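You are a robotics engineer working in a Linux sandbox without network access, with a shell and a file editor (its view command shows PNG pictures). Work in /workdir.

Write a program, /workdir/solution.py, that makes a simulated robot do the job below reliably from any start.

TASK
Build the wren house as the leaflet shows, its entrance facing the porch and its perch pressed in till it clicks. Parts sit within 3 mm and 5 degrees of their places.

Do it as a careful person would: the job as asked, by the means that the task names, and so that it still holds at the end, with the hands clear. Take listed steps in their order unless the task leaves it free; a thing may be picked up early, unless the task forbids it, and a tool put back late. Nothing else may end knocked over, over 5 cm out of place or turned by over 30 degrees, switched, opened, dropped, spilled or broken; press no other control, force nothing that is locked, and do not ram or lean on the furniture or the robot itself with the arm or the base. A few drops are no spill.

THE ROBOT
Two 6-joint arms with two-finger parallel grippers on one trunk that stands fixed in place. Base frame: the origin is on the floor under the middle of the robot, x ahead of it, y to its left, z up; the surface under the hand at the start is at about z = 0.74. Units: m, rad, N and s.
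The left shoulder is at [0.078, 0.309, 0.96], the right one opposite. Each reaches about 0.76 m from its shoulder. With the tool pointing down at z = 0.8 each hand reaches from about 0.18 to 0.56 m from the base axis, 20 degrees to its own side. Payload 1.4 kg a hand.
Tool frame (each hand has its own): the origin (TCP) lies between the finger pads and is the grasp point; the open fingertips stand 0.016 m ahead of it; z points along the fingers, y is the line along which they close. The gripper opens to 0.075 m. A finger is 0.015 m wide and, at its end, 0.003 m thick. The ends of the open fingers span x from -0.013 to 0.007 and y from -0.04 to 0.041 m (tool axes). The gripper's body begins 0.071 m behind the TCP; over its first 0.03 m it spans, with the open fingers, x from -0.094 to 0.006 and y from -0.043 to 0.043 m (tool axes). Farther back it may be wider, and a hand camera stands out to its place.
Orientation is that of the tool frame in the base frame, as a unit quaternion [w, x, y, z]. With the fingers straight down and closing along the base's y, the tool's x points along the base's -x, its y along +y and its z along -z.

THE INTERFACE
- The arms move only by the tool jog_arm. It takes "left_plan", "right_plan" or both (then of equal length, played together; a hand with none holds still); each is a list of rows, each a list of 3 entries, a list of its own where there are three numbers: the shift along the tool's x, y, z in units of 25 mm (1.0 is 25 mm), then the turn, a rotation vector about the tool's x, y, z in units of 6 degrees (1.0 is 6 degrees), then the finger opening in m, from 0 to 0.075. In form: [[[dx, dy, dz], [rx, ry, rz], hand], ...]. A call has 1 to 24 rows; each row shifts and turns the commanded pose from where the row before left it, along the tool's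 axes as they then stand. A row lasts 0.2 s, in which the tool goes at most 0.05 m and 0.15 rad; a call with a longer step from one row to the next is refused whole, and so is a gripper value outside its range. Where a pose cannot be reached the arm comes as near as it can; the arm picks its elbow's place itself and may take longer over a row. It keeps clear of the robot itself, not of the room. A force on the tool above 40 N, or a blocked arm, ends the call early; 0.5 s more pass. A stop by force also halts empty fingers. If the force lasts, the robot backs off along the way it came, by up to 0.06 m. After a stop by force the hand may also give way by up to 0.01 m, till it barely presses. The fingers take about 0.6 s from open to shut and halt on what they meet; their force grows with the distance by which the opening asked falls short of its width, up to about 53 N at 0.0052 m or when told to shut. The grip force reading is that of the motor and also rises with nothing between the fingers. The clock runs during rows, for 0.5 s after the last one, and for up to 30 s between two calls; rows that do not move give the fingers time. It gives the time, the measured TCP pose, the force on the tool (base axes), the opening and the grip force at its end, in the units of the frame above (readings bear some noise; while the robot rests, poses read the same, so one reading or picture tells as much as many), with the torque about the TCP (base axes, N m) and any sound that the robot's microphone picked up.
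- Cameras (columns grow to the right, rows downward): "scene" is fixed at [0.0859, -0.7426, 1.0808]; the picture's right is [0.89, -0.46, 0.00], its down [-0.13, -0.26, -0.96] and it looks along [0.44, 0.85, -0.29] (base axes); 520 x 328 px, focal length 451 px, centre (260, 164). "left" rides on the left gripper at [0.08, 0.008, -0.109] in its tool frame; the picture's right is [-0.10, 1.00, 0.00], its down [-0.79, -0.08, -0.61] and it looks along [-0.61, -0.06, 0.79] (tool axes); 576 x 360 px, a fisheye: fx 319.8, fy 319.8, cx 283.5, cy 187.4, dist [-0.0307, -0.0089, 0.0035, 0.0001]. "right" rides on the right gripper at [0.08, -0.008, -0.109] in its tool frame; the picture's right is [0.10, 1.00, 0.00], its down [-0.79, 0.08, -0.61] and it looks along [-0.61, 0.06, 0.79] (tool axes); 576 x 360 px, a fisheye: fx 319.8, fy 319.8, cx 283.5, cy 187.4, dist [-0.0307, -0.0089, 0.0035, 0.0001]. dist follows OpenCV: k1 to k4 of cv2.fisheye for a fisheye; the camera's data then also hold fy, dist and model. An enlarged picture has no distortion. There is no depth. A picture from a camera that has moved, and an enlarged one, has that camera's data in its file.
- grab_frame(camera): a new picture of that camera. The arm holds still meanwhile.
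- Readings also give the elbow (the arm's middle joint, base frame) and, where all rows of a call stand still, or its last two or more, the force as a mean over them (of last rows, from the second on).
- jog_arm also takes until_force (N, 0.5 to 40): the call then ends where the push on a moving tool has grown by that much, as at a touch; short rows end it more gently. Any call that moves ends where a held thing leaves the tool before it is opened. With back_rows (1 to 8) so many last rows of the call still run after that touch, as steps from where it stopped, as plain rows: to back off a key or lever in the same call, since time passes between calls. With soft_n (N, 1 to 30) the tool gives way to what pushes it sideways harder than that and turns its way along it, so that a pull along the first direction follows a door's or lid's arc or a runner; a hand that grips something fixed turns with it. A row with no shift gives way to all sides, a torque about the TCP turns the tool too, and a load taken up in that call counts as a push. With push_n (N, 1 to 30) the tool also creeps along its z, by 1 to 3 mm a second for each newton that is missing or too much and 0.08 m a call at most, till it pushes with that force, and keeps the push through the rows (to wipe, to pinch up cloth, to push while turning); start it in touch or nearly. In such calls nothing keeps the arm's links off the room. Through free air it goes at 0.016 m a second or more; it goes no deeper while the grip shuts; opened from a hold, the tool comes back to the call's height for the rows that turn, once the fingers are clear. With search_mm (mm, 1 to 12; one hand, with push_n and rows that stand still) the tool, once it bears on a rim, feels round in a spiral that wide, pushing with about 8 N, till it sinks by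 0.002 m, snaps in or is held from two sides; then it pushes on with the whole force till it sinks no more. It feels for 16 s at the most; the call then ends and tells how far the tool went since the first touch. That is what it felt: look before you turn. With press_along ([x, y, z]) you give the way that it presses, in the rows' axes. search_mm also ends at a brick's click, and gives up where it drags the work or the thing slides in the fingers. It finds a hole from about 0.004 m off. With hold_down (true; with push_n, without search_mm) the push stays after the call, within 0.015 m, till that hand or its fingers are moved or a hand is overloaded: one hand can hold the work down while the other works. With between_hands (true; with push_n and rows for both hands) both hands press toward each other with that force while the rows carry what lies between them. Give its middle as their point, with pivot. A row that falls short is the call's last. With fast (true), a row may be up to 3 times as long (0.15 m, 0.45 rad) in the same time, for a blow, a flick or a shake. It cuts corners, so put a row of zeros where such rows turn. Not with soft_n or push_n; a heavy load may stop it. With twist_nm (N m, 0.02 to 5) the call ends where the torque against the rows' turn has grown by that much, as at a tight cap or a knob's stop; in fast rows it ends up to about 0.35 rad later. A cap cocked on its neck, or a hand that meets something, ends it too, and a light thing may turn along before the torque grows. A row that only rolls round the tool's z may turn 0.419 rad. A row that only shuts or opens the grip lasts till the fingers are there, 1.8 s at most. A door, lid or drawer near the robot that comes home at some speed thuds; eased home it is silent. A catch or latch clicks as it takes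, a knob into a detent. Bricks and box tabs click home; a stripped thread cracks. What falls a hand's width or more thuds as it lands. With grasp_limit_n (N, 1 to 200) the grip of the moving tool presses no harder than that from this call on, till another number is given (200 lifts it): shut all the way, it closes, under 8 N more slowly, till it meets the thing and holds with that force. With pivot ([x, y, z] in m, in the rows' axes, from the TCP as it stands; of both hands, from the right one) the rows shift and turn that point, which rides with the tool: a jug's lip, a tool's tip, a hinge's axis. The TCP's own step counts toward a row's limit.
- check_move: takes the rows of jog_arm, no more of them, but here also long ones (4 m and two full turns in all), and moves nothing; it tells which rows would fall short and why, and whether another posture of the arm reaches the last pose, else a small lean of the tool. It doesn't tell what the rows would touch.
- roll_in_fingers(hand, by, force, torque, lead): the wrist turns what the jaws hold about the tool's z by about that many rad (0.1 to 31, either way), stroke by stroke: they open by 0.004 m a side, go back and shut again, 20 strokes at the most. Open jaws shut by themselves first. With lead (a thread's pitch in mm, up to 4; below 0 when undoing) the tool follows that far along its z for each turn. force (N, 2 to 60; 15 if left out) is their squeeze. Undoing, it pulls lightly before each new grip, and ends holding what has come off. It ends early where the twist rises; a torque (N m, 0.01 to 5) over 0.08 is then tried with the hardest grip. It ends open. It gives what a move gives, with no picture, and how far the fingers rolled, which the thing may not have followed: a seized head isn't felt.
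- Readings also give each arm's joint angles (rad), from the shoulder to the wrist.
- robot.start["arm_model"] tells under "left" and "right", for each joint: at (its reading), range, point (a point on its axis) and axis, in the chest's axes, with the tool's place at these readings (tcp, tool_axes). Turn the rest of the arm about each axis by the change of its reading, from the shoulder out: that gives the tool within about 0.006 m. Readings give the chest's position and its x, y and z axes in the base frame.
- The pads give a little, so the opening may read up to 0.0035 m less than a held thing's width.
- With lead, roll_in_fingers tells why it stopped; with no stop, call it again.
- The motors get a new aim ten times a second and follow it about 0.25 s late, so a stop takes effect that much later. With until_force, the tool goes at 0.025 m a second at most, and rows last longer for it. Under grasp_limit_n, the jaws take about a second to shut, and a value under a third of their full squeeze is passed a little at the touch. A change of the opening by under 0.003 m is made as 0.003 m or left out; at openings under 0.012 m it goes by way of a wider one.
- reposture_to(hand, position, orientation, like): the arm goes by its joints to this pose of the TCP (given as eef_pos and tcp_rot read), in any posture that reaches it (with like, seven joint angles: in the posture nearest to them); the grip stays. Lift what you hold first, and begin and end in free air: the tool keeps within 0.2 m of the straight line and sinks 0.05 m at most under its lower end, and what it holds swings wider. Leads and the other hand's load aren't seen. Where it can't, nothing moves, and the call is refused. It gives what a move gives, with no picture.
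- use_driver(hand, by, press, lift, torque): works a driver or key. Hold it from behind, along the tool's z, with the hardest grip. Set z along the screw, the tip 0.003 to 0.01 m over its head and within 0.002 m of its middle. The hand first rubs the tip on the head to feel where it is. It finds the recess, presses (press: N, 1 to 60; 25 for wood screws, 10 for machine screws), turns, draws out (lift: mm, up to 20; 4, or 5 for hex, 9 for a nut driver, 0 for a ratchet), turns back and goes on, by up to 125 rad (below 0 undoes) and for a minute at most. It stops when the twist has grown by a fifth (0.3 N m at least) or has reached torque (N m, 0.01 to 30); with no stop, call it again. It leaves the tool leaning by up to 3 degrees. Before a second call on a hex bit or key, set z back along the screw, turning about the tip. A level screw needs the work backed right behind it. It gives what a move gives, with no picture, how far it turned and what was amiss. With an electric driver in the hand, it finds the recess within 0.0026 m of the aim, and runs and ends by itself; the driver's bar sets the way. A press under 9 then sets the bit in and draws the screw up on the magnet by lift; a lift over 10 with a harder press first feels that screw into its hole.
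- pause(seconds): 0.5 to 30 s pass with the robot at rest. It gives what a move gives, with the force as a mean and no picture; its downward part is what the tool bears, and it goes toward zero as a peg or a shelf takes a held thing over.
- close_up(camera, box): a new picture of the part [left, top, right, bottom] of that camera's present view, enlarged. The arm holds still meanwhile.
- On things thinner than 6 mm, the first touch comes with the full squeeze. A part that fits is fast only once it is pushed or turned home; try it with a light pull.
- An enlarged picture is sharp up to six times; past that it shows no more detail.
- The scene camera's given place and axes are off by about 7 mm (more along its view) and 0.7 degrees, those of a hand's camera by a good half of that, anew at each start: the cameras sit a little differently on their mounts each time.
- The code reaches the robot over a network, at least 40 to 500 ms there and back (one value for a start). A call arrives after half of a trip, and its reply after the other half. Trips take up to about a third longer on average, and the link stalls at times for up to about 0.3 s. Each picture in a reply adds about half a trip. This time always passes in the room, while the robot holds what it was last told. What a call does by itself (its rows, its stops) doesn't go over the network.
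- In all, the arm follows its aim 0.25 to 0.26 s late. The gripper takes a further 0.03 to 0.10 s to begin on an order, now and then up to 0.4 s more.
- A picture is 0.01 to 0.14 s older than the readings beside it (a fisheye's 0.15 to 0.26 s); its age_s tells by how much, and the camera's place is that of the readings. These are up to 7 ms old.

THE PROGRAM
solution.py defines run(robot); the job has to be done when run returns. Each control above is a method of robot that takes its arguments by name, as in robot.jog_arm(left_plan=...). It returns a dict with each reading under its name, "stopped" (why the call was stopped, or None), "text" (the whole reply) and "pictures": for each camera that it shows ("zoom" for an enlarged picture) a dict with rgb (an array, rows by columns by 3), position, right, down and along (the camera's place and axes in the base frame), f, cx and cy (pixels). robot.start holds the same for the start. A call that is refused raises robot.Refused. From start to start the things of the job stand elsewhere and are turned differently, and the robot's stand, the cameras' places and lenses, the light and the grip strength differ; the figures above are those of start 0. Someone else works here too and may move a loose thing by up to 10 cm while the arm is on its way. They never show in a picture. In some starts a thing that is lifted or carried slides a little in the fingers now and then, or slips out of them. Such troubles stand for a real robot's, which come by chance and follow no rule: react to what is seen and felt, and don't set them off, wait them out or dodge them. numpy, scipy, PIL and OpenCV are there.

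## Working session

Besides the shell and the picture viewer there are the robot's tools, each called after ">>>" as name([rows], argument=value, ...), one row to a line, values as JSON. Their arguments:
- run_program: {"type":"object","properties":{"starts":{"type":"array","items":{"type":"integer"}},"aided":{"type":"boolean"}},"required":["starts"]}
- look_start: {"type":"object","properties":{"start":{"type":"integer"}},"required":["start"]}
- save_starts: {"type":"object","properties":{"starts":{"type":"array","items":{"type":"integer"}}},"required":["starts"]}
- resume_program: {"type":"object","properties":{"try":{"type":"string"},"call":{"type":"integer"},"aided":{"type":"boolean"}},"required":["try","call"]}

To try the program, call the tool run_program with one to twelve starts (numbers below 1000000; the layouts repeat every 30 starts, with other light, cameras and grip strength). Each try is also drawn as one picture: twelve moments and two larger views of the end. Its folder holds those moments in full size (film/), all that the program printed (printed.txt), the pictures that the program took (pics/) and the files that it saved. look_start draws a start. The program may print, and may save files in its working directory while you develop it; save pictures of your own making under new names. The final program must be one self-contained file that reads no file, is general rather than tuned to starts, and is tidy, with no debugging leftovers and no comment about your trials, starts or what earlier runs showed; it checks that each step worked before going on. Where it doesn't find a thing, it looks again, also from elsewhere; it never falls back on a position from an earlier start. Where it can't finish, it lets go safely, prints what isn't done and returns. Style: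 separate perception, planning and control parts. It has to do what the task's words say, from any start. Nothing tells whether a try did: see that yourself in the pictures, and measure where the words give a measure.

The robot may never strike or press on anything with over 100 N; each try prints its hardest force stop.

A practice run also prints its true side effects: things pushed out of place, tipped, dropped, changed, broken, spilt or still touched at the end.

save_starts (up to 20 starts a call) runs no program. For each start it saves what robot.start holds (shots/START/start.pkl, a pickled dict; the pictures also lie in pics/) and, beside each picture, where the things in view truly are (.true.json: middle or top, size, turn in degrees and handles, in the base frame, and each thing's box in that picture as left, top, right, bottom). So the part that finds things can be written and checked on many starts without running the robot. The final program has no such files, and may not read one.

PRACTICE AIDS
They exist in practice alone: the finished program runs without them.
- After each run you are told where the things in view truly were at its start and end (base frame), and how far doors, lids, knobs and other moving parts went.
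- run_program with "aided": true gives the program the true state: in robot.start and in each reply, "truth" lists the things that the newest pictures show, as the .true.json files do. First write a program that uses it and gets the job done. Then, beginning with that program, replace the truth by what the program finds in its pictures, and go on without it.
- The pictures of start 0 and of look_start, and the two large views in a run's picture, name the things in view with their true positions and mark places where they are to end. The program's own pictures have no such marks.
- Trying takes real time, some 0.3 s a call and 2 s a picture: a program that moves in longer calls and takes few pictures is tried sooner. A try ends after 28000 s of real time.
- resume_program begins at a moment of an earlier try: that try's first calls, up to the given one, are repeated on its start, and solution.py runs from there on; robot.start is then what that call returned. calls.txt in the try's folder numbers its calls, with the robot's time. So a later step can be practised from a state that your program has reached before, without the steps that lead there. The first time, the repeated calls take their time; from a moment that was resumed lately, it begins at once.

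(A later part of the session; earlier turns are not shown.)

```bash
cd /workdir/src; cat a_geometry.py b_parts.py
```

```text
import re
from contextlib import contextmanager
from functools import lru_cache
from itertools import permutations

import cv2
import numpy as np
from scipy.ndimage import gaussian_filter1d
from scipy.sparse.csgraph import dijkstra
from scipy.spatial import ConvexHull
from scipy.spatial.distance import cdist
from scipy.spatial.transform import Rotation

# ======================================================================================================================
# Geometry. Poses are 4 x 4 matrices in metres; a twist is a shift followed by a rotation vector.
# ======================================================================================================================

MM = 0.001
HANDS = ("left", "right")
OTHER = {"left": "right", "right": "left"}
SAME = np.eye(4)


def unit(v):
    v = np.asarray(v, float)
    return v / np.linalg.norm(v, axis=-1, keepdims=True)


def pose(R=None, p=None):
    T = np.eye(4)
    if R is not None:
        T[:3, :3] = R
    if p is not None:
        T[:3, 3] = p
    return T


def shift(x=0.0, y=0.0, z=0.0):
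    """A shift, given in mm."""
    return pose(None, (x * MM, y * MM, z * MM))


def turn(axis, degrees):
    return pose(spin("xyz".index(axis), np.radians(degrees)))


def spin(axis, angles):
    """Rotation matrices about the axis 0, 1 or 2, for an angle or an array of them."""
    c, s = np.cos(angles), np.sin(angles)
    i, j = (axis + 1) % 3, (axis + 2) % 3
    R = np.zeros(np.shape(angles) + (3, 3))
    R[..., axis, axis], R[..., i, i], R[..., j, j], R[..., j, i], R[..., i, j] = 1, c, c, s, -s
    return R


def rot(v):
    """The rotation matrix of a rotation vector."""
    angle = float(np.sqrt(v[0] * v[0] + v[1] * v[1] + v[2] * v[2]))
    if angle < 1e-12:
        return np.eye(3)
    x, y, z = v[0] / angle, v[1] / angle, v[2] / angle
    K = np.array([[0, -z, y], [z, 0, -x], [-y, x, 0]])
    return np.eye(3) + np.sin(angle) * K + (1 - np.cos(angle)) * K @ K


def rotvec(R):
    w = np.array([R[2, 1] - R[1, 2], R[0, 2] - R[2, 0], R[1, 0] - R[0, 1]]) / 2
    s, c = np.linalg.norm(w), (R[0, 0] + R[1, 1] + R[2, 2] - 1) / 2
    if c < -0.95:
        return Rotation.from_matrix(R[:3, :3]).as_rotvec()
    return w if s < 1e-9 else w * np.arctan2(s, c) / s


def twist(x):
    return pose(rot(x[3:]), x[:3])


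def twist_of(T):
    return np.r_[T[:3, 3], rotvec(T)]


def inv(T):
    return np.linalg.inv(T)


def apply(T, points):
    return np.asarray(points, float) @ np.swapaxes(T[..., :3, :3], -1, -2) + (T[:3, 3] if T.ndim == 2 else T[..., None, :3, 3])


def apart(A, B):
    """How many mm and degrees lie between two poses."""
    x = twist_of(inv(A) @ B)
    return np.linalg.norm(x[:3]) / MM, np.degrees(np.linalg.norm(x[3:]))


def between(A, B, count):
    """So many poses along the straight way from A to B, the last of them B."""
    x = twist_of(inv(A) @ B)
    return np.array([A @ twist(x * k / count) for k in range(1, count + 1)])


def doubt(mm, degrees):
    """The covariance of a pose that is known to so many mm and degrees (one figure, or one for each axis)."""
    return np.diag(np.r_[np.broadcast_to(mm, 3) * MM, np.radians(np.broadcast_to(degrees, 3))] ** 2.0)


def carry_over(T):
    """The matrix that turns a small twist of a frame into the twist of the frame at T in it."""
    R, p = T[:3, :3].T, T[:3, 3]
    return np.block([[R, R @ np.cross(np.eye(3), p).T], [np.zeros((3, 3)), R]])


DOWN = turn("y", 180)
from a_geometry import *

# ======================================================================================================================
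# Models of the kit and of the hand, drawn in mm
# ======================================================================================================================

COLOURS = ["orange", "red", "cream", "teal", "wood", "dowel", "grey"]
SHARP, SMOOTH, RIM = 0, 1, 2


def rect(x0, x1, y0, y1):
    return [(x0, y0), (x1, y0), (x1, y1), (x0, y1)]


class Shape:
    """A thing as convex solids, which hide and collide, and as points along its edges, which are seen."""

    def __init__(self, name, colour):
        self.name, self.main_colour = name, colour
        self.solids, self.corners, self._rows = [], [], []

    def solid(self, points):
        points = np.asarray(points, float) * MM
        self.solids.append(np.unique(np.round(ConvexHull(points).equations, 6), axis=0))
        self.corners.append(points)

    def box(self, x0, x1, y0, y1, z0, z1):
        self.solid([(x, y, z) for x, y in rect(x0, x1, y0, y1) for z in (z0, z1)])
        return self

    def edge(self, a, b, n1, n2, colour=None, kind=SHARP, spacing=3.0):
        """The edge from a to b between the faces with the normals n1 and n2."""
        a, b = np.asarray(a, float), np.asarray(b, float)
        length = np.linalg.norm(b - a)
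        count = max(1, round(length / spacing))
        for s in (np.arange(count) + 0.5) / count:
            self._rows.append(np.r_[(a + s * (b - a)) * MM, (b - a) / length, n1, n2, kind,
                                    COLOURS.index(colour or self.main_colour)])

    def prism(self, outline, lo, hi, axes, colour=None, skip=(), spacing=3.0):
        """outline runs anticlockwise in axes[0:2] and is drawn out along axes[2]. Faces in skip get no edges."""
        order = ["xyz".index(c) for c in axes]

        def at(u, v, w):
            p = np.zeros(3)
            p[order] = u, v, w
            return p

        self.solid([at(u, v, w) for u, v in outline for w in (lo, hi)])
        sides = list(zip(outline, outline[1:] + outline[:1]))
        normals = [unit(at(b[1] - a[1], a[0] - b[0], 0)) for a, b in sides]
        for i, (a, b) in enumerate(sides):
            following = (i + 1) % len(sides)
            for name, w, sign in (("lo", lo, -1), ("hi", hi, 1)):
                if i not in skip and name not in skip:
                    self.edge(at(*a, w), at(*b, w), normals[i], at(0, 0, sign), colour, spacing=spacing)
            if i not in skip and following not in skip:
                self.edge(at(*b, lo), at(*b, hi), normals[i], normals[following], colour, spacing=0.4 * spacing)
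        return self

    def rod(self, start, axis, profile, colour=None, spacing=1.5, sides=16):
        """A convex body of revolution; profile lists (distance along the axis, radius)."""
        axis = unit(axis)
        u = unit(np.cross(axis, [0, 1, 0] if abs(axis[1]) < 0.7 else [1, 0, 0]))
        v = np.cross(axis, u)

        def radial(k):
            return np.cos(2 * np.pi * k / sides) * u + np.sin(2 * np.pi * k / sides) * v

        def at(i, k):
            return np.asarray(start, float) + profile[i][0] * axis + profile[i][1] * radial(k)

        def face(i, k):
            if i < 0 or i >= len(profile) - 1:
                return -axis if i < 0 else axis
            (s0, r0), (s1, r1) = profile[i], profile[i + 1]
            return unit((s1 - s0) * radial(k + 0.5) + (r0 - r1) * axis)

        self.solid([at(i, k) for i in range(len(profile)) for k in range(0, sides, 2)])
        for k in range(sides):
            for i in range(len(profile)):
                self.edge(at(i, k), at(i, k + 1), face(i - 1, k), face(i, k), colour, SMOOTH, spacing)
                if i + 1 < len(profile):
                    self.edge(at(i, k), at(i + 1, k), face(i, k - 1), face(i, k), colour, SMOOTH, spacing)
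        return self

    def opening(self, loop, normal, spacing=2.0):
        """The rim of a slot in the face with this normal."""
        loop = np.asarray(loop, float)
        for a, b in zip(loop, np.roll(loop, -1, axis=0)):
            wall = unit(np.cross(normal, b - a))
            self.edge(a, b, normal, wall * np.sign(wall @ (loop.mean(0) - a)), None, RIM, spacing)

    def hole(self, centre, normal, radius, sides=16):
        u = unit(np.cross(normal, [1, 0, 0]))
        a = 2 * np.pi * np.arange(sides)[:, None] / sides
        ring = np.cos(a) * u + np.sin(a) * np.cross(normal, u)
        self.opening(centre + radius / np.cos(np.pi / sides) * ring, normal, 3.0)

    def done(self):
        rows = np.array(self._rows).reshape(-1, 14)
        self.points, self.along, self.n1, self.n2 = (rows[:, i:i + 3] for i in (0, 3, 6, 9))
        self.kind, self.colour = rows[:, 12].astype(int), rows[:, 13].astype(int)
        every = np.vstack(self.corners)
        self.lo, self.hi = every.min(0), every.max(0)
        self.middle = (self.lo + self.hi) / 2
        self.radius = np.linalg.norm(every - self.middle, axis=1).max()
        self.skin = self.points[np.unique(np.round(self.points / (9 * MM)), axis=0, return_index=True)[1]]
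        return self


SLOPE = 35.0
SLOPE_PEG = np.array([36.0, 95 + 19 * np.tan(np.radians(SLOPE))])
RIDGE = 95 + 43 * np.tan(np.radians(SLOPE))
TAB = 14.0
PERCH_HEIGHT = 36.0


def floor_shape():
    """The origin is on top, amid the four slots; the porch lies toward -y."""
    shape = Shape("floor", "orange").prism(rect(-75, 75, -100, 70), -18, 0, "xyz")
    for side in (-50, 50):
        shape.opening([(x, side + y, 0) for x, y in rect(-28.5, 28.5, -5.5, 5.5)], (0, 0, 1))
        shape.opening([(side + x, y, 0) for x, y in rect(-5.5, 5.5, -20.5, 20.5)], (0, 0, 1))
    return shape.done()


def add_tab(shape, half):
    shape.prism([(1.5 - half, -TAB), (half - 1.5, -TAB), (half, 1.5 - TAB), (half, 0), (-half, 0), (-half, 1.5 - TAB)],
                -5, 5, "xzy", "wood", skip=(3,))


def gable_shape(entrance):
    """The origin is amid the lower edge; the entrance's ring faces -y."""
    shape = Shape("entrance gable" if entrance else "plain gable", "red")
    shape.prism([(-55, 0), (55, 0), (55, 95), (12, RIDGE), (-12, RIDGE), (-55, 95)], -5, 5, "xzy")
    add_tab(shape, 28)
    shape.rod((0, 0, RIDGE), (0, 0, 1), [(0, 3), (13, 3), (14, 2)], "wood")
    for side in (-1, 1):
        normal = (side * np.sin(np.radians(SLOPE)), 0, np.cos(np.radians(SLOPE)))
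        shape.rod((side * SLOPE_PEG[0], 0, SLOPE_PEG[1]), normal, [(0, 3), (11, 3), (12, 2)], "wood")
    if entrance:
        shape.hole(np.array([0, -5, PERCH_HEIGHT]), (0, -1, 0), 3.7)
        shape.solid([(21 * np.cos(a), y, 75 + 21 * np.sin(a)) for a in np.arange(8) * np.pi / 4 for y in (-7, -5)])
    return shape.done()


def wall_shape():
    shape = Shape("wall", "cream").prism(rect(-44, 44, 0, 91), -5, 5, "xzy")
    add_tab(shape, 20)
    return shape.done()


def panel_shape():
    """The origin is amid the underside; +x runs up the roof."""
    shape = Shape("roof panel", "teal").prism(rect(-39, 39, -76, 76), 0, 8, "xyz")
    shape.prism(rect(-39, 21, -7, 7), 8, 20, "xyz", skip=("lo",), spacing=2)
    for y in (-50, 50):
        shape.hole(np.array([11, y, 8]), (0, 0, 1), 3.8)
    return shape.done()


def beam_shape():
    shape = Shape("ridge beam", "orange").prism(rect(-23, 23, -80, 80), 10, 18, "xyz")
    shape.prism(rect(-9.5, 9.5, -79.5, 79.5), 0, 10, "xyz", skip=("hi",))
    for y in (-50, 50):
        shape.hole(np.array([0, y, 18]), (0, 0, 1), 3.85)
    return shape.done()


def perch_shape():
    """The origin is at the shoulder; the thin tip points along +x."""
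    shape = Shape("perch", "dowel").rod((0, 0, 0), (1, 0, 0), [(-36, 4.8), (-35.5, 5.6), (-34.3, 6), (0, 6)], spacing=1.0)
    return shape.rod((0, 0, 0), (1, 0, 0), [(0, 3.6), (7.5, 3.6), (9, 2.4)], spacing=0.7).done()


def tray_shape():
    """The origin is on top, amid the mat, whose edges are the ones looked for."""
    shape, corners = Shape("tray", "grey").box(-125, 125, -150, 150, -9, 0), [(x, y, 0) for x, y in rect(-120, 120, -145, 145)]
    for a, b in zip(corners, corners[1:] + corners[:1]):
        shape.edge(a, b, (0, 0, 1), unit(np.add(a, b) - (0, 0, 9999)), spacing=6)
    return shape.done()


# A finger, from its tip to its root: z, the x of its back edge, and its thickness. Its front edge is at x = 6.
FINGER = np.array([(16, -5, 2.5), (12, -8.5, 3.1), (-8, -26.5, 6.6), (-14, -32, 7.9), (-25, -42, 12.3),
                   (-38, -61, 17.5), (-52, -82, 24.5), (-62, -95, 24.5)])


@lru_cache(maxsize=None)
def hand_shape(gap):
    """The hand, in the tool's frame, with the edges that its own camera sees."""
    shape = Shape("hand", "grey").box(-94, 8, -50, 50, -101, -60)
    for side in (-1, 1):
        def at(x, thickness, z):
            return x, side * (gap / MM / 2 + thickness), z

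        shape.solid([at(x, t, z) for z, back, thick in FINGER for x in (back, 6) for t in (0, thick)])
        shape.edge(at(6, 2.92, 13), at(5.97, 6.64, -8), (1, 0, 0), (0, side, 3), spacing=1)
        shape.edge(at(6.46, 7.88, -14), at(6.85, 17.49, -38), (1, 0, 0), (0, side, 3), spacing=1)
        shape.edge(at(6, 0.7, 15.7), at(6, 1.9, 15.7), (1, 0, 0), (0, 0, 1), spacing=0.15)
    return shape.done()


FLOOR, PLAIN, ENTRANCE, WALL = floor_shape(), gable_shape(False), gable_shape(True), wall_shape()
PANEL, BEAM, PERCH = panel_shape(), beam_shape(), perch_shape()
BOARDS = (PLAIN, ENTRANCE, WALL)
BLOCK = Shape("perch block", "wood").prism(rect(-20, 20, -20, 20), 0, 14, "xyz", spacing=2).done()
TRAY = tray_shape()
BORDER = Shape("tray's border", "wood").box(-127, 127, 143, 152, -9, 0).box(-127, 127, -152, -143, -9, 0)
BORDER.box(118, 127, -152, 152, -9, 0).box(-127, -118, -152, 152, -9, 0).done()
RACK = Shape("rack", "wood").prism(rect(-60, 60, -130, 130), -16, 0, "xyz", spacing=8).box(-100, 100, -150, 150, -25, -16).done()
LEAFLET = Shape("leaflet", "grey").prism([(0, 0), (3, 0), (155, 264), (152, 265)], -210, 210, "yzx", spacing=10).done()
WRIST = Shape("wrist", "grey").box(-86, -2, -42, 42, -260, -101).box(-2, 108, -27, 27, -138, -92).done()
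FOREARM = Shape("forearm", "grey").box(-280, 40, -42, 42, -42, 42).done()
STAND = Shape("stand", "grey").box(-80, 170, -500, 500, 827, 900).box(-70, 15, -45, 45, 890, 1600).done()

BENCH, TRAY_TOP = 740.0, 749.0
FURNITURE = [(STAND, SAME), (Shape("bench", "grey").box(100, 1200, -1000, 1000, 600, BENCH).done(), SAME)]

# Where the boards stand in the rack, the perch's block on the tray, and the perch in its block
RACK_SLOTS = [(WALL, shift(0, -105)), (WALL, shift(0, -35)), (ENTRANCE, shift(0, 40)), (PLAIN, shift(0, 110))]
BLOCK_SPOT, IN_BLOCK = shift(80, -105), shift(z=14) @ turn("y", 90)

# How things lie on a level surface at z = 0; the first is the usual one
RESTS = {FLOOR: [shift(z=18)], PANEL: [SAME], BEAM: [SAME], PERCH: [shift(z=6)],
         RACK: [shift(z=25)], TRAY: [shift(z=9)], LEAFLET: [SAME]}
RESTS.update({board: [shift(z=TAB), shift(z=5) @ turn("x", 90), shift(z=5) @ turn("x", -90)] for board in BOARDS})

# Where the parts go, in the floor's frame
PLACES = {
    PLAIN: [shift(0, 50, 0)],
    WALL: [shift(x, 0, 0) @ turn("z", 90) for x in (-50, 50)],
    ENTRANCE: [shift(0, -50, 0)],
    PANEL: [turn("z", a) @ shift(-SLOPE_PEG[0], 0, SLOPE_PEG[1]) @ turn("y", -SLOPE) @ shift(-11) for a in (0, 180)],
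    BEAM: [shift(0, 0, RIDGE)],
    PERCH: [shift(0, -55, PERCH_HEIGHT) @ turn("z", 90)],
}
LEAFLET_ORDER = [PLAIN, WALL, WALL, ENTRANCE, PANEL, PANEL, BEAM, PERCH]

# The turns after which a part looks and fits as before
HALF_TURN = np.array([SAME, turn("z", 180)])
LIKE_TURNS = {FLOOR: SAME[None], PLAIN: HALF_TURN, ENTRANCE: SAME[None], WALL: HALF_TURN, PANEL: SAME[None],
              BEAM: HALF_TURN, PERCH: np.array([turn("x", a) for a in range(0, 360, 15)])}

# The way in which a part goes into its place, in its own frame; how many mm of it are guided; the points that lead
WAYS = {PLAIN: ((0, 0, -1), TAB, [(-28, 0, -TAB), (28, 0, -TAB)]), WALL: ((0, 0, -1), TAB, [(-20, 0, -TAB), (20, 0, -TAB)]),
        PANEL: ((0, 0, -1), 12.0, [(11, -50, 0), (11, 50, 0)]), BEAM: ((0, 0, -1), 14.0, [(0, -50, 0), (0, 50, 0)]),
        PERCH: ((1, 0, 0), 9.0, [(9, 0, 0)])}
WAYS[ENTRANCE] = WAYS[PLAIN]

# Boards that go in close beside others come down this much nearer to the porch
ASIDE = {WALL: shift(y=-9), ENTRANCE: shift(y=-9)}


def drawn_out(shape, mm):
    """The pose of a part that is drawn so many mm out of its place, in the frame of that place."""
    return shift(*-mm * np.array(WAYS[shape][0]))
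```

```bash
cd /workdir/src; cat c_vision.py
```

```text
from b_parts import *

# ======================================================================================================================
# Perception: finding the models in pictures
# ======================================================================================================================

# Colours, as lines with a width in the plane (log R/G, log B/G), once the bench top has been balanced to BENCH_HUE
BENCH_HUE = np.array([-0.17, -0.19])
HUES = {"orange": ((0.45, -0.36), (0.74, -0.80), 0.085), "red": ((0.80, -0.07), (1.40, -0.30), 0.13),
        "cream": ((0.03, -0.17), (0.14, -0.33), 0.06), "teal": ((-0.50, -0.02), (-1.30, -0.05), 0.10),
        "wood": ((0.22, -0.36), (0.50, -0.78), 0.065), "grey": ((0.0, 0.03), (0.15, -0.11), 0.06)}


def hue_of(rgb):
    logs = np.log(rgb + 6.0)
    return logs[..., [0, 2]] - logs[..., 1:2]


def colour_cast(pictures):
    """How far the colour of the green bench top lies off its usual one in these pictures."""
    rgb = np.vstack([cv2.blur(p["rgb"].astype(np.float32), (3, 3))[::2, ::2].reshape(-1, 3) for p in pictures])
    hue = hue_of(rgb[rgb.max(1) > 45])
    a, b = hue.T
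    green = (a < -0.03) & (a > -0.45) & (a + b < -0.24) & (a + b > -0.48)
    return np.median(hue[green], axis=0) - BENCH_HUE if green.sum() > 500 else np.zeros(2)


def camera_of(picture):
    axes = np.array([picture["right"], picture["down"], picture["along"]]).T
    return pose(Rotation.from_matrix(axes).as_matrix(), picture["position"])


class View:
    """One picture of a hand's camera, taken at the joint angles q with the fingers gap apart.

    camera and tool are the poses of these two in the base frame, as far as they are known.
    """

    def __init__(self, picture, cast, hand, q, gap):
        self.rgb = picture["rgb"].astype(np.float32)
        self.size = np.array(self.rgb.shape[1::-1])
        self.f = np.array([picture["f"], picture.get("fy", picture["f"])], float)
        self.dist = picture["dist"] if picture.get("model") == "fisheye" else None
        self.centre = np.array([picture["cx"], picture["cy"]], float) - 0.5
        self.hue = hue_of(cv2.GaussianBlur(self.rgb, (0, 0), 0.8)) - np.float32(cast)
        self.hand, self.q, self.fingers = hand, q, hand_shape(round(gap, 4))
        self.camera, self.tool, self._maps = SAME, None, {}

    def own_hand(self):
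        return [] if self.tool is None else [(self.fingers, self.tool)]

    def _bend(self, angle):
        k, a2 = self.dist, angle * angle
        return angle * (1 + a2 * (k[0] + a2 * (k[1] + a2 * (k[2] + a2 * k[3]))))

    def project(self, P):
        """The pixels of points given in the camera's frame."""
        if self.dist is None:
            return P[..., :2] / np.maximum(P[..., 2:], 1e-3) * self.f + self.centre
        r = np.hypot(P[..., 0], P[..., 1]) + 1e-9
        return P[..., :2] * (self._bend(np.minimum(np.arctan2(r, P[..., 2]), 1.5)) / r)[..., None] * self.f + self.centre

    def rays(self, pixels):
        m = (np.asarray(pixels, float) - self.centre) / self.f
        if self.dist is None:
            return unit(np.c_[m, np.ones(len(m))])
        r = np.linalg.norm(m, axis=1, keepdims=True) + 1e-12
        angle = r.copy()
        for _ in range(6):
            angle += r - self._bend(angle)
        return np.c_[m / r * np.sin(angle), np.cos(angle)]

    def inside(self, pixels, margin=3):
        return ((pixels > margin) & (pixels < self.size - 1 - margin)).all(-1)

    def likeness(self, colour):
        """For each pixel, from 0 to 1, how well it has that colour. The dowel is of wood, and orange in the shade."""
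        if colour == "dowel" and colour not in self._maps:
            shade = np.clip(1.8 - self.rgb.max(2) / 80, 0, 0.7)
            self._maps[colour] = np.maximum(self.likeness("wood"), shade * self.likeness("orange"))
        if colour not in self._maps:
            a, b, width = HUES[colour]
            d = np.subtract(b, a, dtype=np.float32)
            u, v = self.hue[..., 0] - np.float32(a[0]), self.hue[..., 1] - np.float32(a[1])
            s = np.clip((u * d[0] + v * d[1]) / (d @ d), 0, 1)
            self._maps[colour] = np.exp(-((u - s * d[0]) ** 2 + (v - s * d[1]) ** 2) / np.float32(2 * width ** 2))
        return self._maps[colour]

    def covered(self, bodies):
        """A picture that is 1 where these bodies, a list of (shape, pose), appear."""
        rows, columns = np.mgrid[0.5:self.size[1]:2, 0.5:self.size[0]:2]
        if "rays" not in self._maps:
            self._maps["rays"] = self.rays(np.c_[columns.ravel(), rows.ravel()])
        mask = hidden(2 * self._maps["rays"], placed(bodies, inv(self.camera)), 0).reshape(rows.shape).astype(np.float32)
        return cv2.dilate(cv2.resize(mask, self.rgb.shape[1::-1], interpolation=cv2.INTER_NEAREST), np.ones((5, 5)))

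    def filling(self, shape, T, masked):
        """How much of where a shape at T would appear has its colour, outside of a mask."""
        inside = cv2.erode(self.covered([(shape, T)]), np.ones((7, 7))) * (1 - self.covered(self.own_hand()))
        return (inside * (self.likeness(shape.main_colour) > 0.3) * (1 - masked)).sum() / (inside.sum() + 1)

    def shows(self, points, bodies):
        """Which of these points lie well inside the picture, and behind none of the bodies."""
        P = apply(inv(self.camera), points)
        return self.inside(self.project(P), 20) & ~hidden(P, placed(bodies + self.own_hand(), inv(self.camera)))


def sample(image, pixels):
    return cv2.remap(image, pixels.astype(np.float32), None, cv2.INTER_LINEAR, borderMode=cv2.BORDER_REPLICATE)


def hidden(P, bodies, slack=0.0008):
    """Which of the points P lie behind one of the bodies, all in the camera's frame."""
    reach = np.linalg.norm(P, axis=1)
    rays = P / reach[:, None]
    out = np.zeros(len(P), bool)
    for shape, T in bodies:
        middle = apply(T, shape.middle)
        near = np.flatnonzero(~out & (middle @ middle - (rays @ middle) ** 2 < shape.radius ** 2))
        if not len(near):
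            continue
        eye, local = -T[:3, 3] @ T[:3, :3], rays[near] @ T[:3, :3]
        for planes in shape.solids:
            rate = local @ planes[:, :3].T
            rate[np.abs(rate) < 1e-9] = 1e-9
            t = -(planes[:, :3] @ eye + planes[:, 3]) / rate
            enter = np.where(rate < 0, t, 0.0).max(1)
            leave = np.minimum(np.where(rate > 0, t, np.inf).min(1), reach[near])
            out[near[leave - enter > slack]] = True
    return out


def placed(group, T):
    return [(shape, T @ S) for shape, S in group]


class Outline:
    """The edge points of a group, a list of (shape, pose), that a view should show when the group stands at T."""

    def __init__(self, view, group, T, others=(), whole=False):
        self.view, self.to_camera = view, inv(view.camera)
        T = self.to_camera @ T
        bodies, rows = placed(group, T), []
        for (shape, S), (_, W) in zip(group, bodies):
            sight = unit(-W[:3, 3] @ W[:3, :3] - shape.points)
            f1, f2 = (shape.n1 * sight).sum(1), (shape.n2 * sight).sum(1)
            front, back = np.maximum(f1, f2), np.minimum(f1, f2)
            crease = (shape.kind == SHARP) & (back > 0)
            keep = np.where(shape.kind == RIM, f1 > 0.25, (front > 0) & ((back <= 0) | (crease & (back > 0.1))))
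            outward = np.where(shape.kind[:, None] == RIM, shape.n2, shape.n1 + shape.n2)
            rows.append(np.c_[apply(S, shape.points), shape.along @ S[:3, :3].T, outward @ S[:3, :3].T,
                              shape.kind, crease, shape.colour][keep])
        rows = np.vstack(rows)
        P = apply(T, rows[:, :3])
        keep = (P[:, 2] > 0.02) & (whole | view.inside(view.project(P)))
        keep[keep] = ~hidden(P[keep], bodies + placed([*others, *([] if whole else view.own_hand())], self.to_camera))
        rays = unit(P) @ T[:3, :3]
        across = np.cross(rays, rows[:, 3:6])
        keep &= np.linalg.norm(across, axis=1) > 0.2
        rows, P, across = rows[keep], P[keep], unit(across[keep])
        self.points, self.pixels = rows[:, :3], view.project(P)
        self.across = across * np.where((across * rows[:, 6:9]).sum(1) < 0, -1, 1)[:, None]
        step, out = (view.project(P + 1e-4 * v @ T[:3, :3].T) - self.pixels for v in (rows[:, 3:6], self.across))
        normal = unit(step[:, ::-1] * [1, -1] + 1e-12)
        self.normal = normal * np.where((out * normal).sum(1) < 0, -1, 1)[:, None]
        self.per_mm = view.f[0] * MM / np.linalg.norm(P, axis=1)
        self.rim, self.crease, self.colour = rows[:, 9] == RIM, rows[:, 10] > 0, rows[:, 11].astype(int)

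    def __len__(self):
        return len(self.points)

    def likeness(self, pixels, rows=slice(None)):
        """How well the pixels, a row of them for each point, have that point's colour."""
        out = np.zeros(pixels.shape[:2], np.float32)
        for colour in np.unique(self.colour[rows]):
            mine = self.colour[rows] == colour
            out[mine] = sample(self.view.likeness(COLOURS[colour]), pixels[mine])
        return out

    def silhouette(self, count):
        """The indices of about so many points on the outer contour."""
        rows = np.flatnonzero(~self.crease & ~self.rim)
        return rows[::max(1, len(rows) // count)]

    def find_edges(self, reach):
        """Finds, across each point, the three likeliest edges: their offsets in pixels and their merits."""
        pad = 7
        s = np.arange(-2 * reach - pad, 2 * reach + pad + 1) * 0.5
        line = self.pixels[:, None] + s[None, :, None] * self.normal[:, None]
        side = self.normal[:, None, ::-1] * [1, -1]
        rgb = sum(sample(self.view.rgb, line + k * side) for k in (-1.0, 0.0, 1.0)) / 3
        slope = np.linalg.norm(gaussian_filter1d(rgb, 1.4, axis=1, order=1), axis=2) * 2
        strength = slope / (gaussian_filter1d(rgb.max(2), 6, axis=1) + 25)
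        self.lit = rgb[:, len(s) // 2 - 4].max(1) > 32
        like = self.likeness(line)
        inner = np.maximum(np.roll(like, 4, 1), np.roll(like, 7, 1))
        outer = np.minimum(np.roll(like, -4, 1), np.roll(like, -7, 1))
        fits = np.where(self.crease[:, None], 0.6 * np.minimum(inner, outer),
                        inner * np.where(self.rim[:, None], 1.0, 1 - 0.75 * outer))
        merit = fits * strength / (strength + 0.04) * (strength > 0.012)
        before, after = np.roll(slope, 1, 1), np.roll(slope, -1, 1)
        merit[(slope < before) | (slope <= after) | ~self.view.inside(line, 1)] = 0
        merit[:, :pad] = merit[:, -pad:] = 0
        offsets = s + 0.25 * (before - after) / np.minimum(before - 2 * slope + after, -1e-6)
        best = np.argsort(-merit, axis=1)[:, :3]
        self.merit = np.take_along_axis(merit, best, 1)
        self.offsets = np.where(self.merit > 0.02, np.take_along_axis(offsets, best, 1), 1e3)

    def match(self, T, scale):
        """Misses against the best edges, in units of their scatter, and their weights; their slopes by a twist of T
        and by the usual swelling of a contour in a picture."""
        T = self.to_camera @ T
        P = apply(T, self.points)
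        pixels = self.view.project(P)
        scatter = np.maximum(scale, np.hypot(0.9, 0.3 * self.per_mm))[:, None]
        slopes = np.stack([((self.view.project(P + 1e-5 * axis) - pixels) * self.normal).sum(1) / 1e-5
                           for axis in T[:3, :3].T], 1) / scatter
        misses = (self.offsets - ((pixels - self.pixels) * self.normal).sum(1)[:, None]) / scatter
        weights = self.merit / (1 + misses ** 2) ** 2
        pick = np.argmax(weights, 1)[:, None]
        swelling = ~self.crease * np.hypot(0.35, 0.15 * self.per_mm) / scatter[:, 0]
        return (np.take_along_axis(misses, pick, 1)[:, 0], np.take_along_axis(weights, pick, 1)[:, 0],
                np.c_[slopes, np.cross(self.points, slopes), swelling])

    def promise(self):
        """About the information that a fit of this outline would give."""
        J = np.c_[self.across / MM, np.cross(self.points, self.across) / MM, 0.25 * ~self.crease]
        return without_swelling(J.T * np.where(self.crease, 0.2, 1.0) @ J)[:6, :6]


def without_swelling(normal):
    """Takes the unknown swelling, the seventh unknown, out of normal equations."""
    return normal - np.outer(normal[:, 6], normal[6]) / (normal[6, 6] + 1)


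class Fit:
    """The pose near a guess at which the edges of a group lie best on those in the views.

    share is the part of its visible contour that was found, and count the number of points; information and pull
    are the curvature and the slope of the evidence there, by a twist of the pose.
    """

    TRUST = 0.4

    def __init__(self, views, group, guess, covariance, others=(), reach=14, prior=None):
        prior, stiffness = guess if prior is None else prior, np.linalg.inv(covariance)
        self.pose, self.outlines, self.count, self.share = guess, [], 0, 0.0
        self.information, self.pull = np.zeros((6, 6)), np.zeros(6)
        for reach in [r for r in (24, 14, 7) if r <= reach] + [4, 3]:
            self.outlines = [o for o in (Outline(view, group, self.pose, others) for view in views) if len(o)]
            if not self.outlines:
                return
            for outline in self.outlines:
                outline.find_edges(reach)
            for scale in np.geomspace(0.7, 0.3, 4) * reach:
                self._weigh(scale)
                strain = stiffness @ twist_of(inv(prior) @ self.pose)
                self.pose = self.pose @ twist(np.linalg.solve(self.information + stiffness, self.pull - strain))
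        miss, weight = self._weigh(0)
        found = (np.abs(miss) < 1.3) & (weight > 0.03)
        contour = np.concatenate([~o.crease for o in self.outlines]) & (found | np.concatenate([o.lit for o in self.outlines]))
        self.count, self.share = int(found[contour].sum()), float(found[contour].sum() / max(1, contour.sum()))

    def _weigh(self, scale):
        miss, weight, J = (np.concatenate(x) for x in zip(*(o.match(self.pose, scale) for o in self.outlines)))
        normal = without_swelling(J.T * weight * self.TRUST @ np.c_[J, miss])
        self.information, self.pull = normal[:6, :6], normal[:6, 7]
        return miss, weight

    @property
    def merit(self):
        """Grows with the points found and falls with those missed."""
        return self.count * (1 - 1.5 * (1 / max(self.share, 0.01) - 1))


def align_by_colour(view, group, T, degrees, others=()):
    """Turns a group about the camera, by up to so many degrees, till its contour has its colour just inside."""
    outline = Outline(view, group, T, others)
    rows = outline.silhouette(250)
    if len(rows) < 20:
        return T
    rays = unit(apply(outline.to_camera @ T, outline.points[rows]))
    middle = unit(rays.mean(0))
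    u = unit(np.cross(middle, [0, 1, 0]))
    grid = np.radians(np.linspace(-degrees, degrees, 29))
    turns = np.array([a * u + b * np.cross(middle, u) for a in grid for b in grid])
    pixels = view.project(rays[:, None] + np.cross(turns[None], rays[:, None]))
    depth = (grid[1] - grid[0]) * view.f[0] * outline.normal[rows, None]
    score = sum(outline.likeness(pixels - k * depth, rows) - outline.likeness(pixels + k * depth, rows) for k in (0.8, 1.6))
    score = (score * view.inside(pixels)).mean(0) - 0.1 * (turns ** 2).sum(1) / grid[-1] ** 2
    return view.camera @ pose(rot(turns[np.argmax(score)])) @ outline.to_camera @ T


def coloured_spots(view, colour, height, step, masked):
    """The cells of a level grid at that height which the view shows in this colour, outside of a mask."""
    mask = (view.likeness(colour) > 0.45) & (masked + view.covered(view.own_hand()) == 0)
    rows, columns = np.nonzero(cv2.dilate(cv2.erode(mask.astype(np.uint8), np.ones((5, 5))), np.ones((13, 13))))
    rays = view.rays(np.c_[columns, rows]) @ view.camera[:3, :3].T
    reach = (height - view.camera[2, 3]) / np.minimum(rays[:, 2], -1e-6)
    spots = (view.camera[:3, 3] + reach[:, None] * rays)[(reach > 0) & (reach < 0.62)]
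    spots = spots[(spots[:, 0] > 0.13) & (spots[:, 0] < 0.9) & (np.abs(spots[:, 1]) < 0.7), :2]
    return np.unique(np.round(spots / step), axis=0) * step


def guess_poses(views, group, rest, spots, headings, step, count, known):
    """The likeliest poses of a group that lies as rest does, with rest's origin at one of the spots.

    A pose is judged by the colours just inside and just outside of its contour, but where the known bodies are.
    """
    open_parts = [1 - view.covered(known + view.own_hand()) for view in views]
    tiles = np.floor(spots / max(0.13, 12 * step))
    rated = []
    for tile in np.unique(tiles, axis=0):
        mine = np.c_[spots, np.zeros(len(spots))][(tiles == tile).all(1)]
        middle = mine.mean(0)
        for heading in headings:
            T = pose(None, middle) @ turn("z", heading) @ rest
            score = np.zeros(len(mine))
            for view, open_part in zip(views, open_parts):
                outline = Outline(view, group, T, whole=True)
                rows = outline.silhouette(45)
                if len(rows) < 10:
                    continue
                moves = (mine - middle) @ outline.to_camera[:3, :3].T
                inner, outer = (view.project(apply(outline.to_camera @ T, outline.points[rows] + k * step *
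                                                   outline.across[rows])[:, None] + moves) for k in (-1.1, 1.1))
                seen = view.inside(inner) * view.inside(outer) * sample(open_part, inner) * sample(open_part, outer)
                score += (seen * (outline.likeness(inner, rows) - outline.likeness(outer, rows) - 0.25)).mean(0)
            rated += [(score[k], pose(None, mine[k] - middle) @ T) for k in np.argsort(-score)[:2]]
    best = []
    for score, T in sorted(rated, key=lambda row: -row[0]):
        if score > 0.06 and len(best) < count and all(max(apart(T, other)[0] * MM / step / 3, apart(T, other)[1] / 25) > 1
                                                      for other in best):
            best.append(T)
    return best
```

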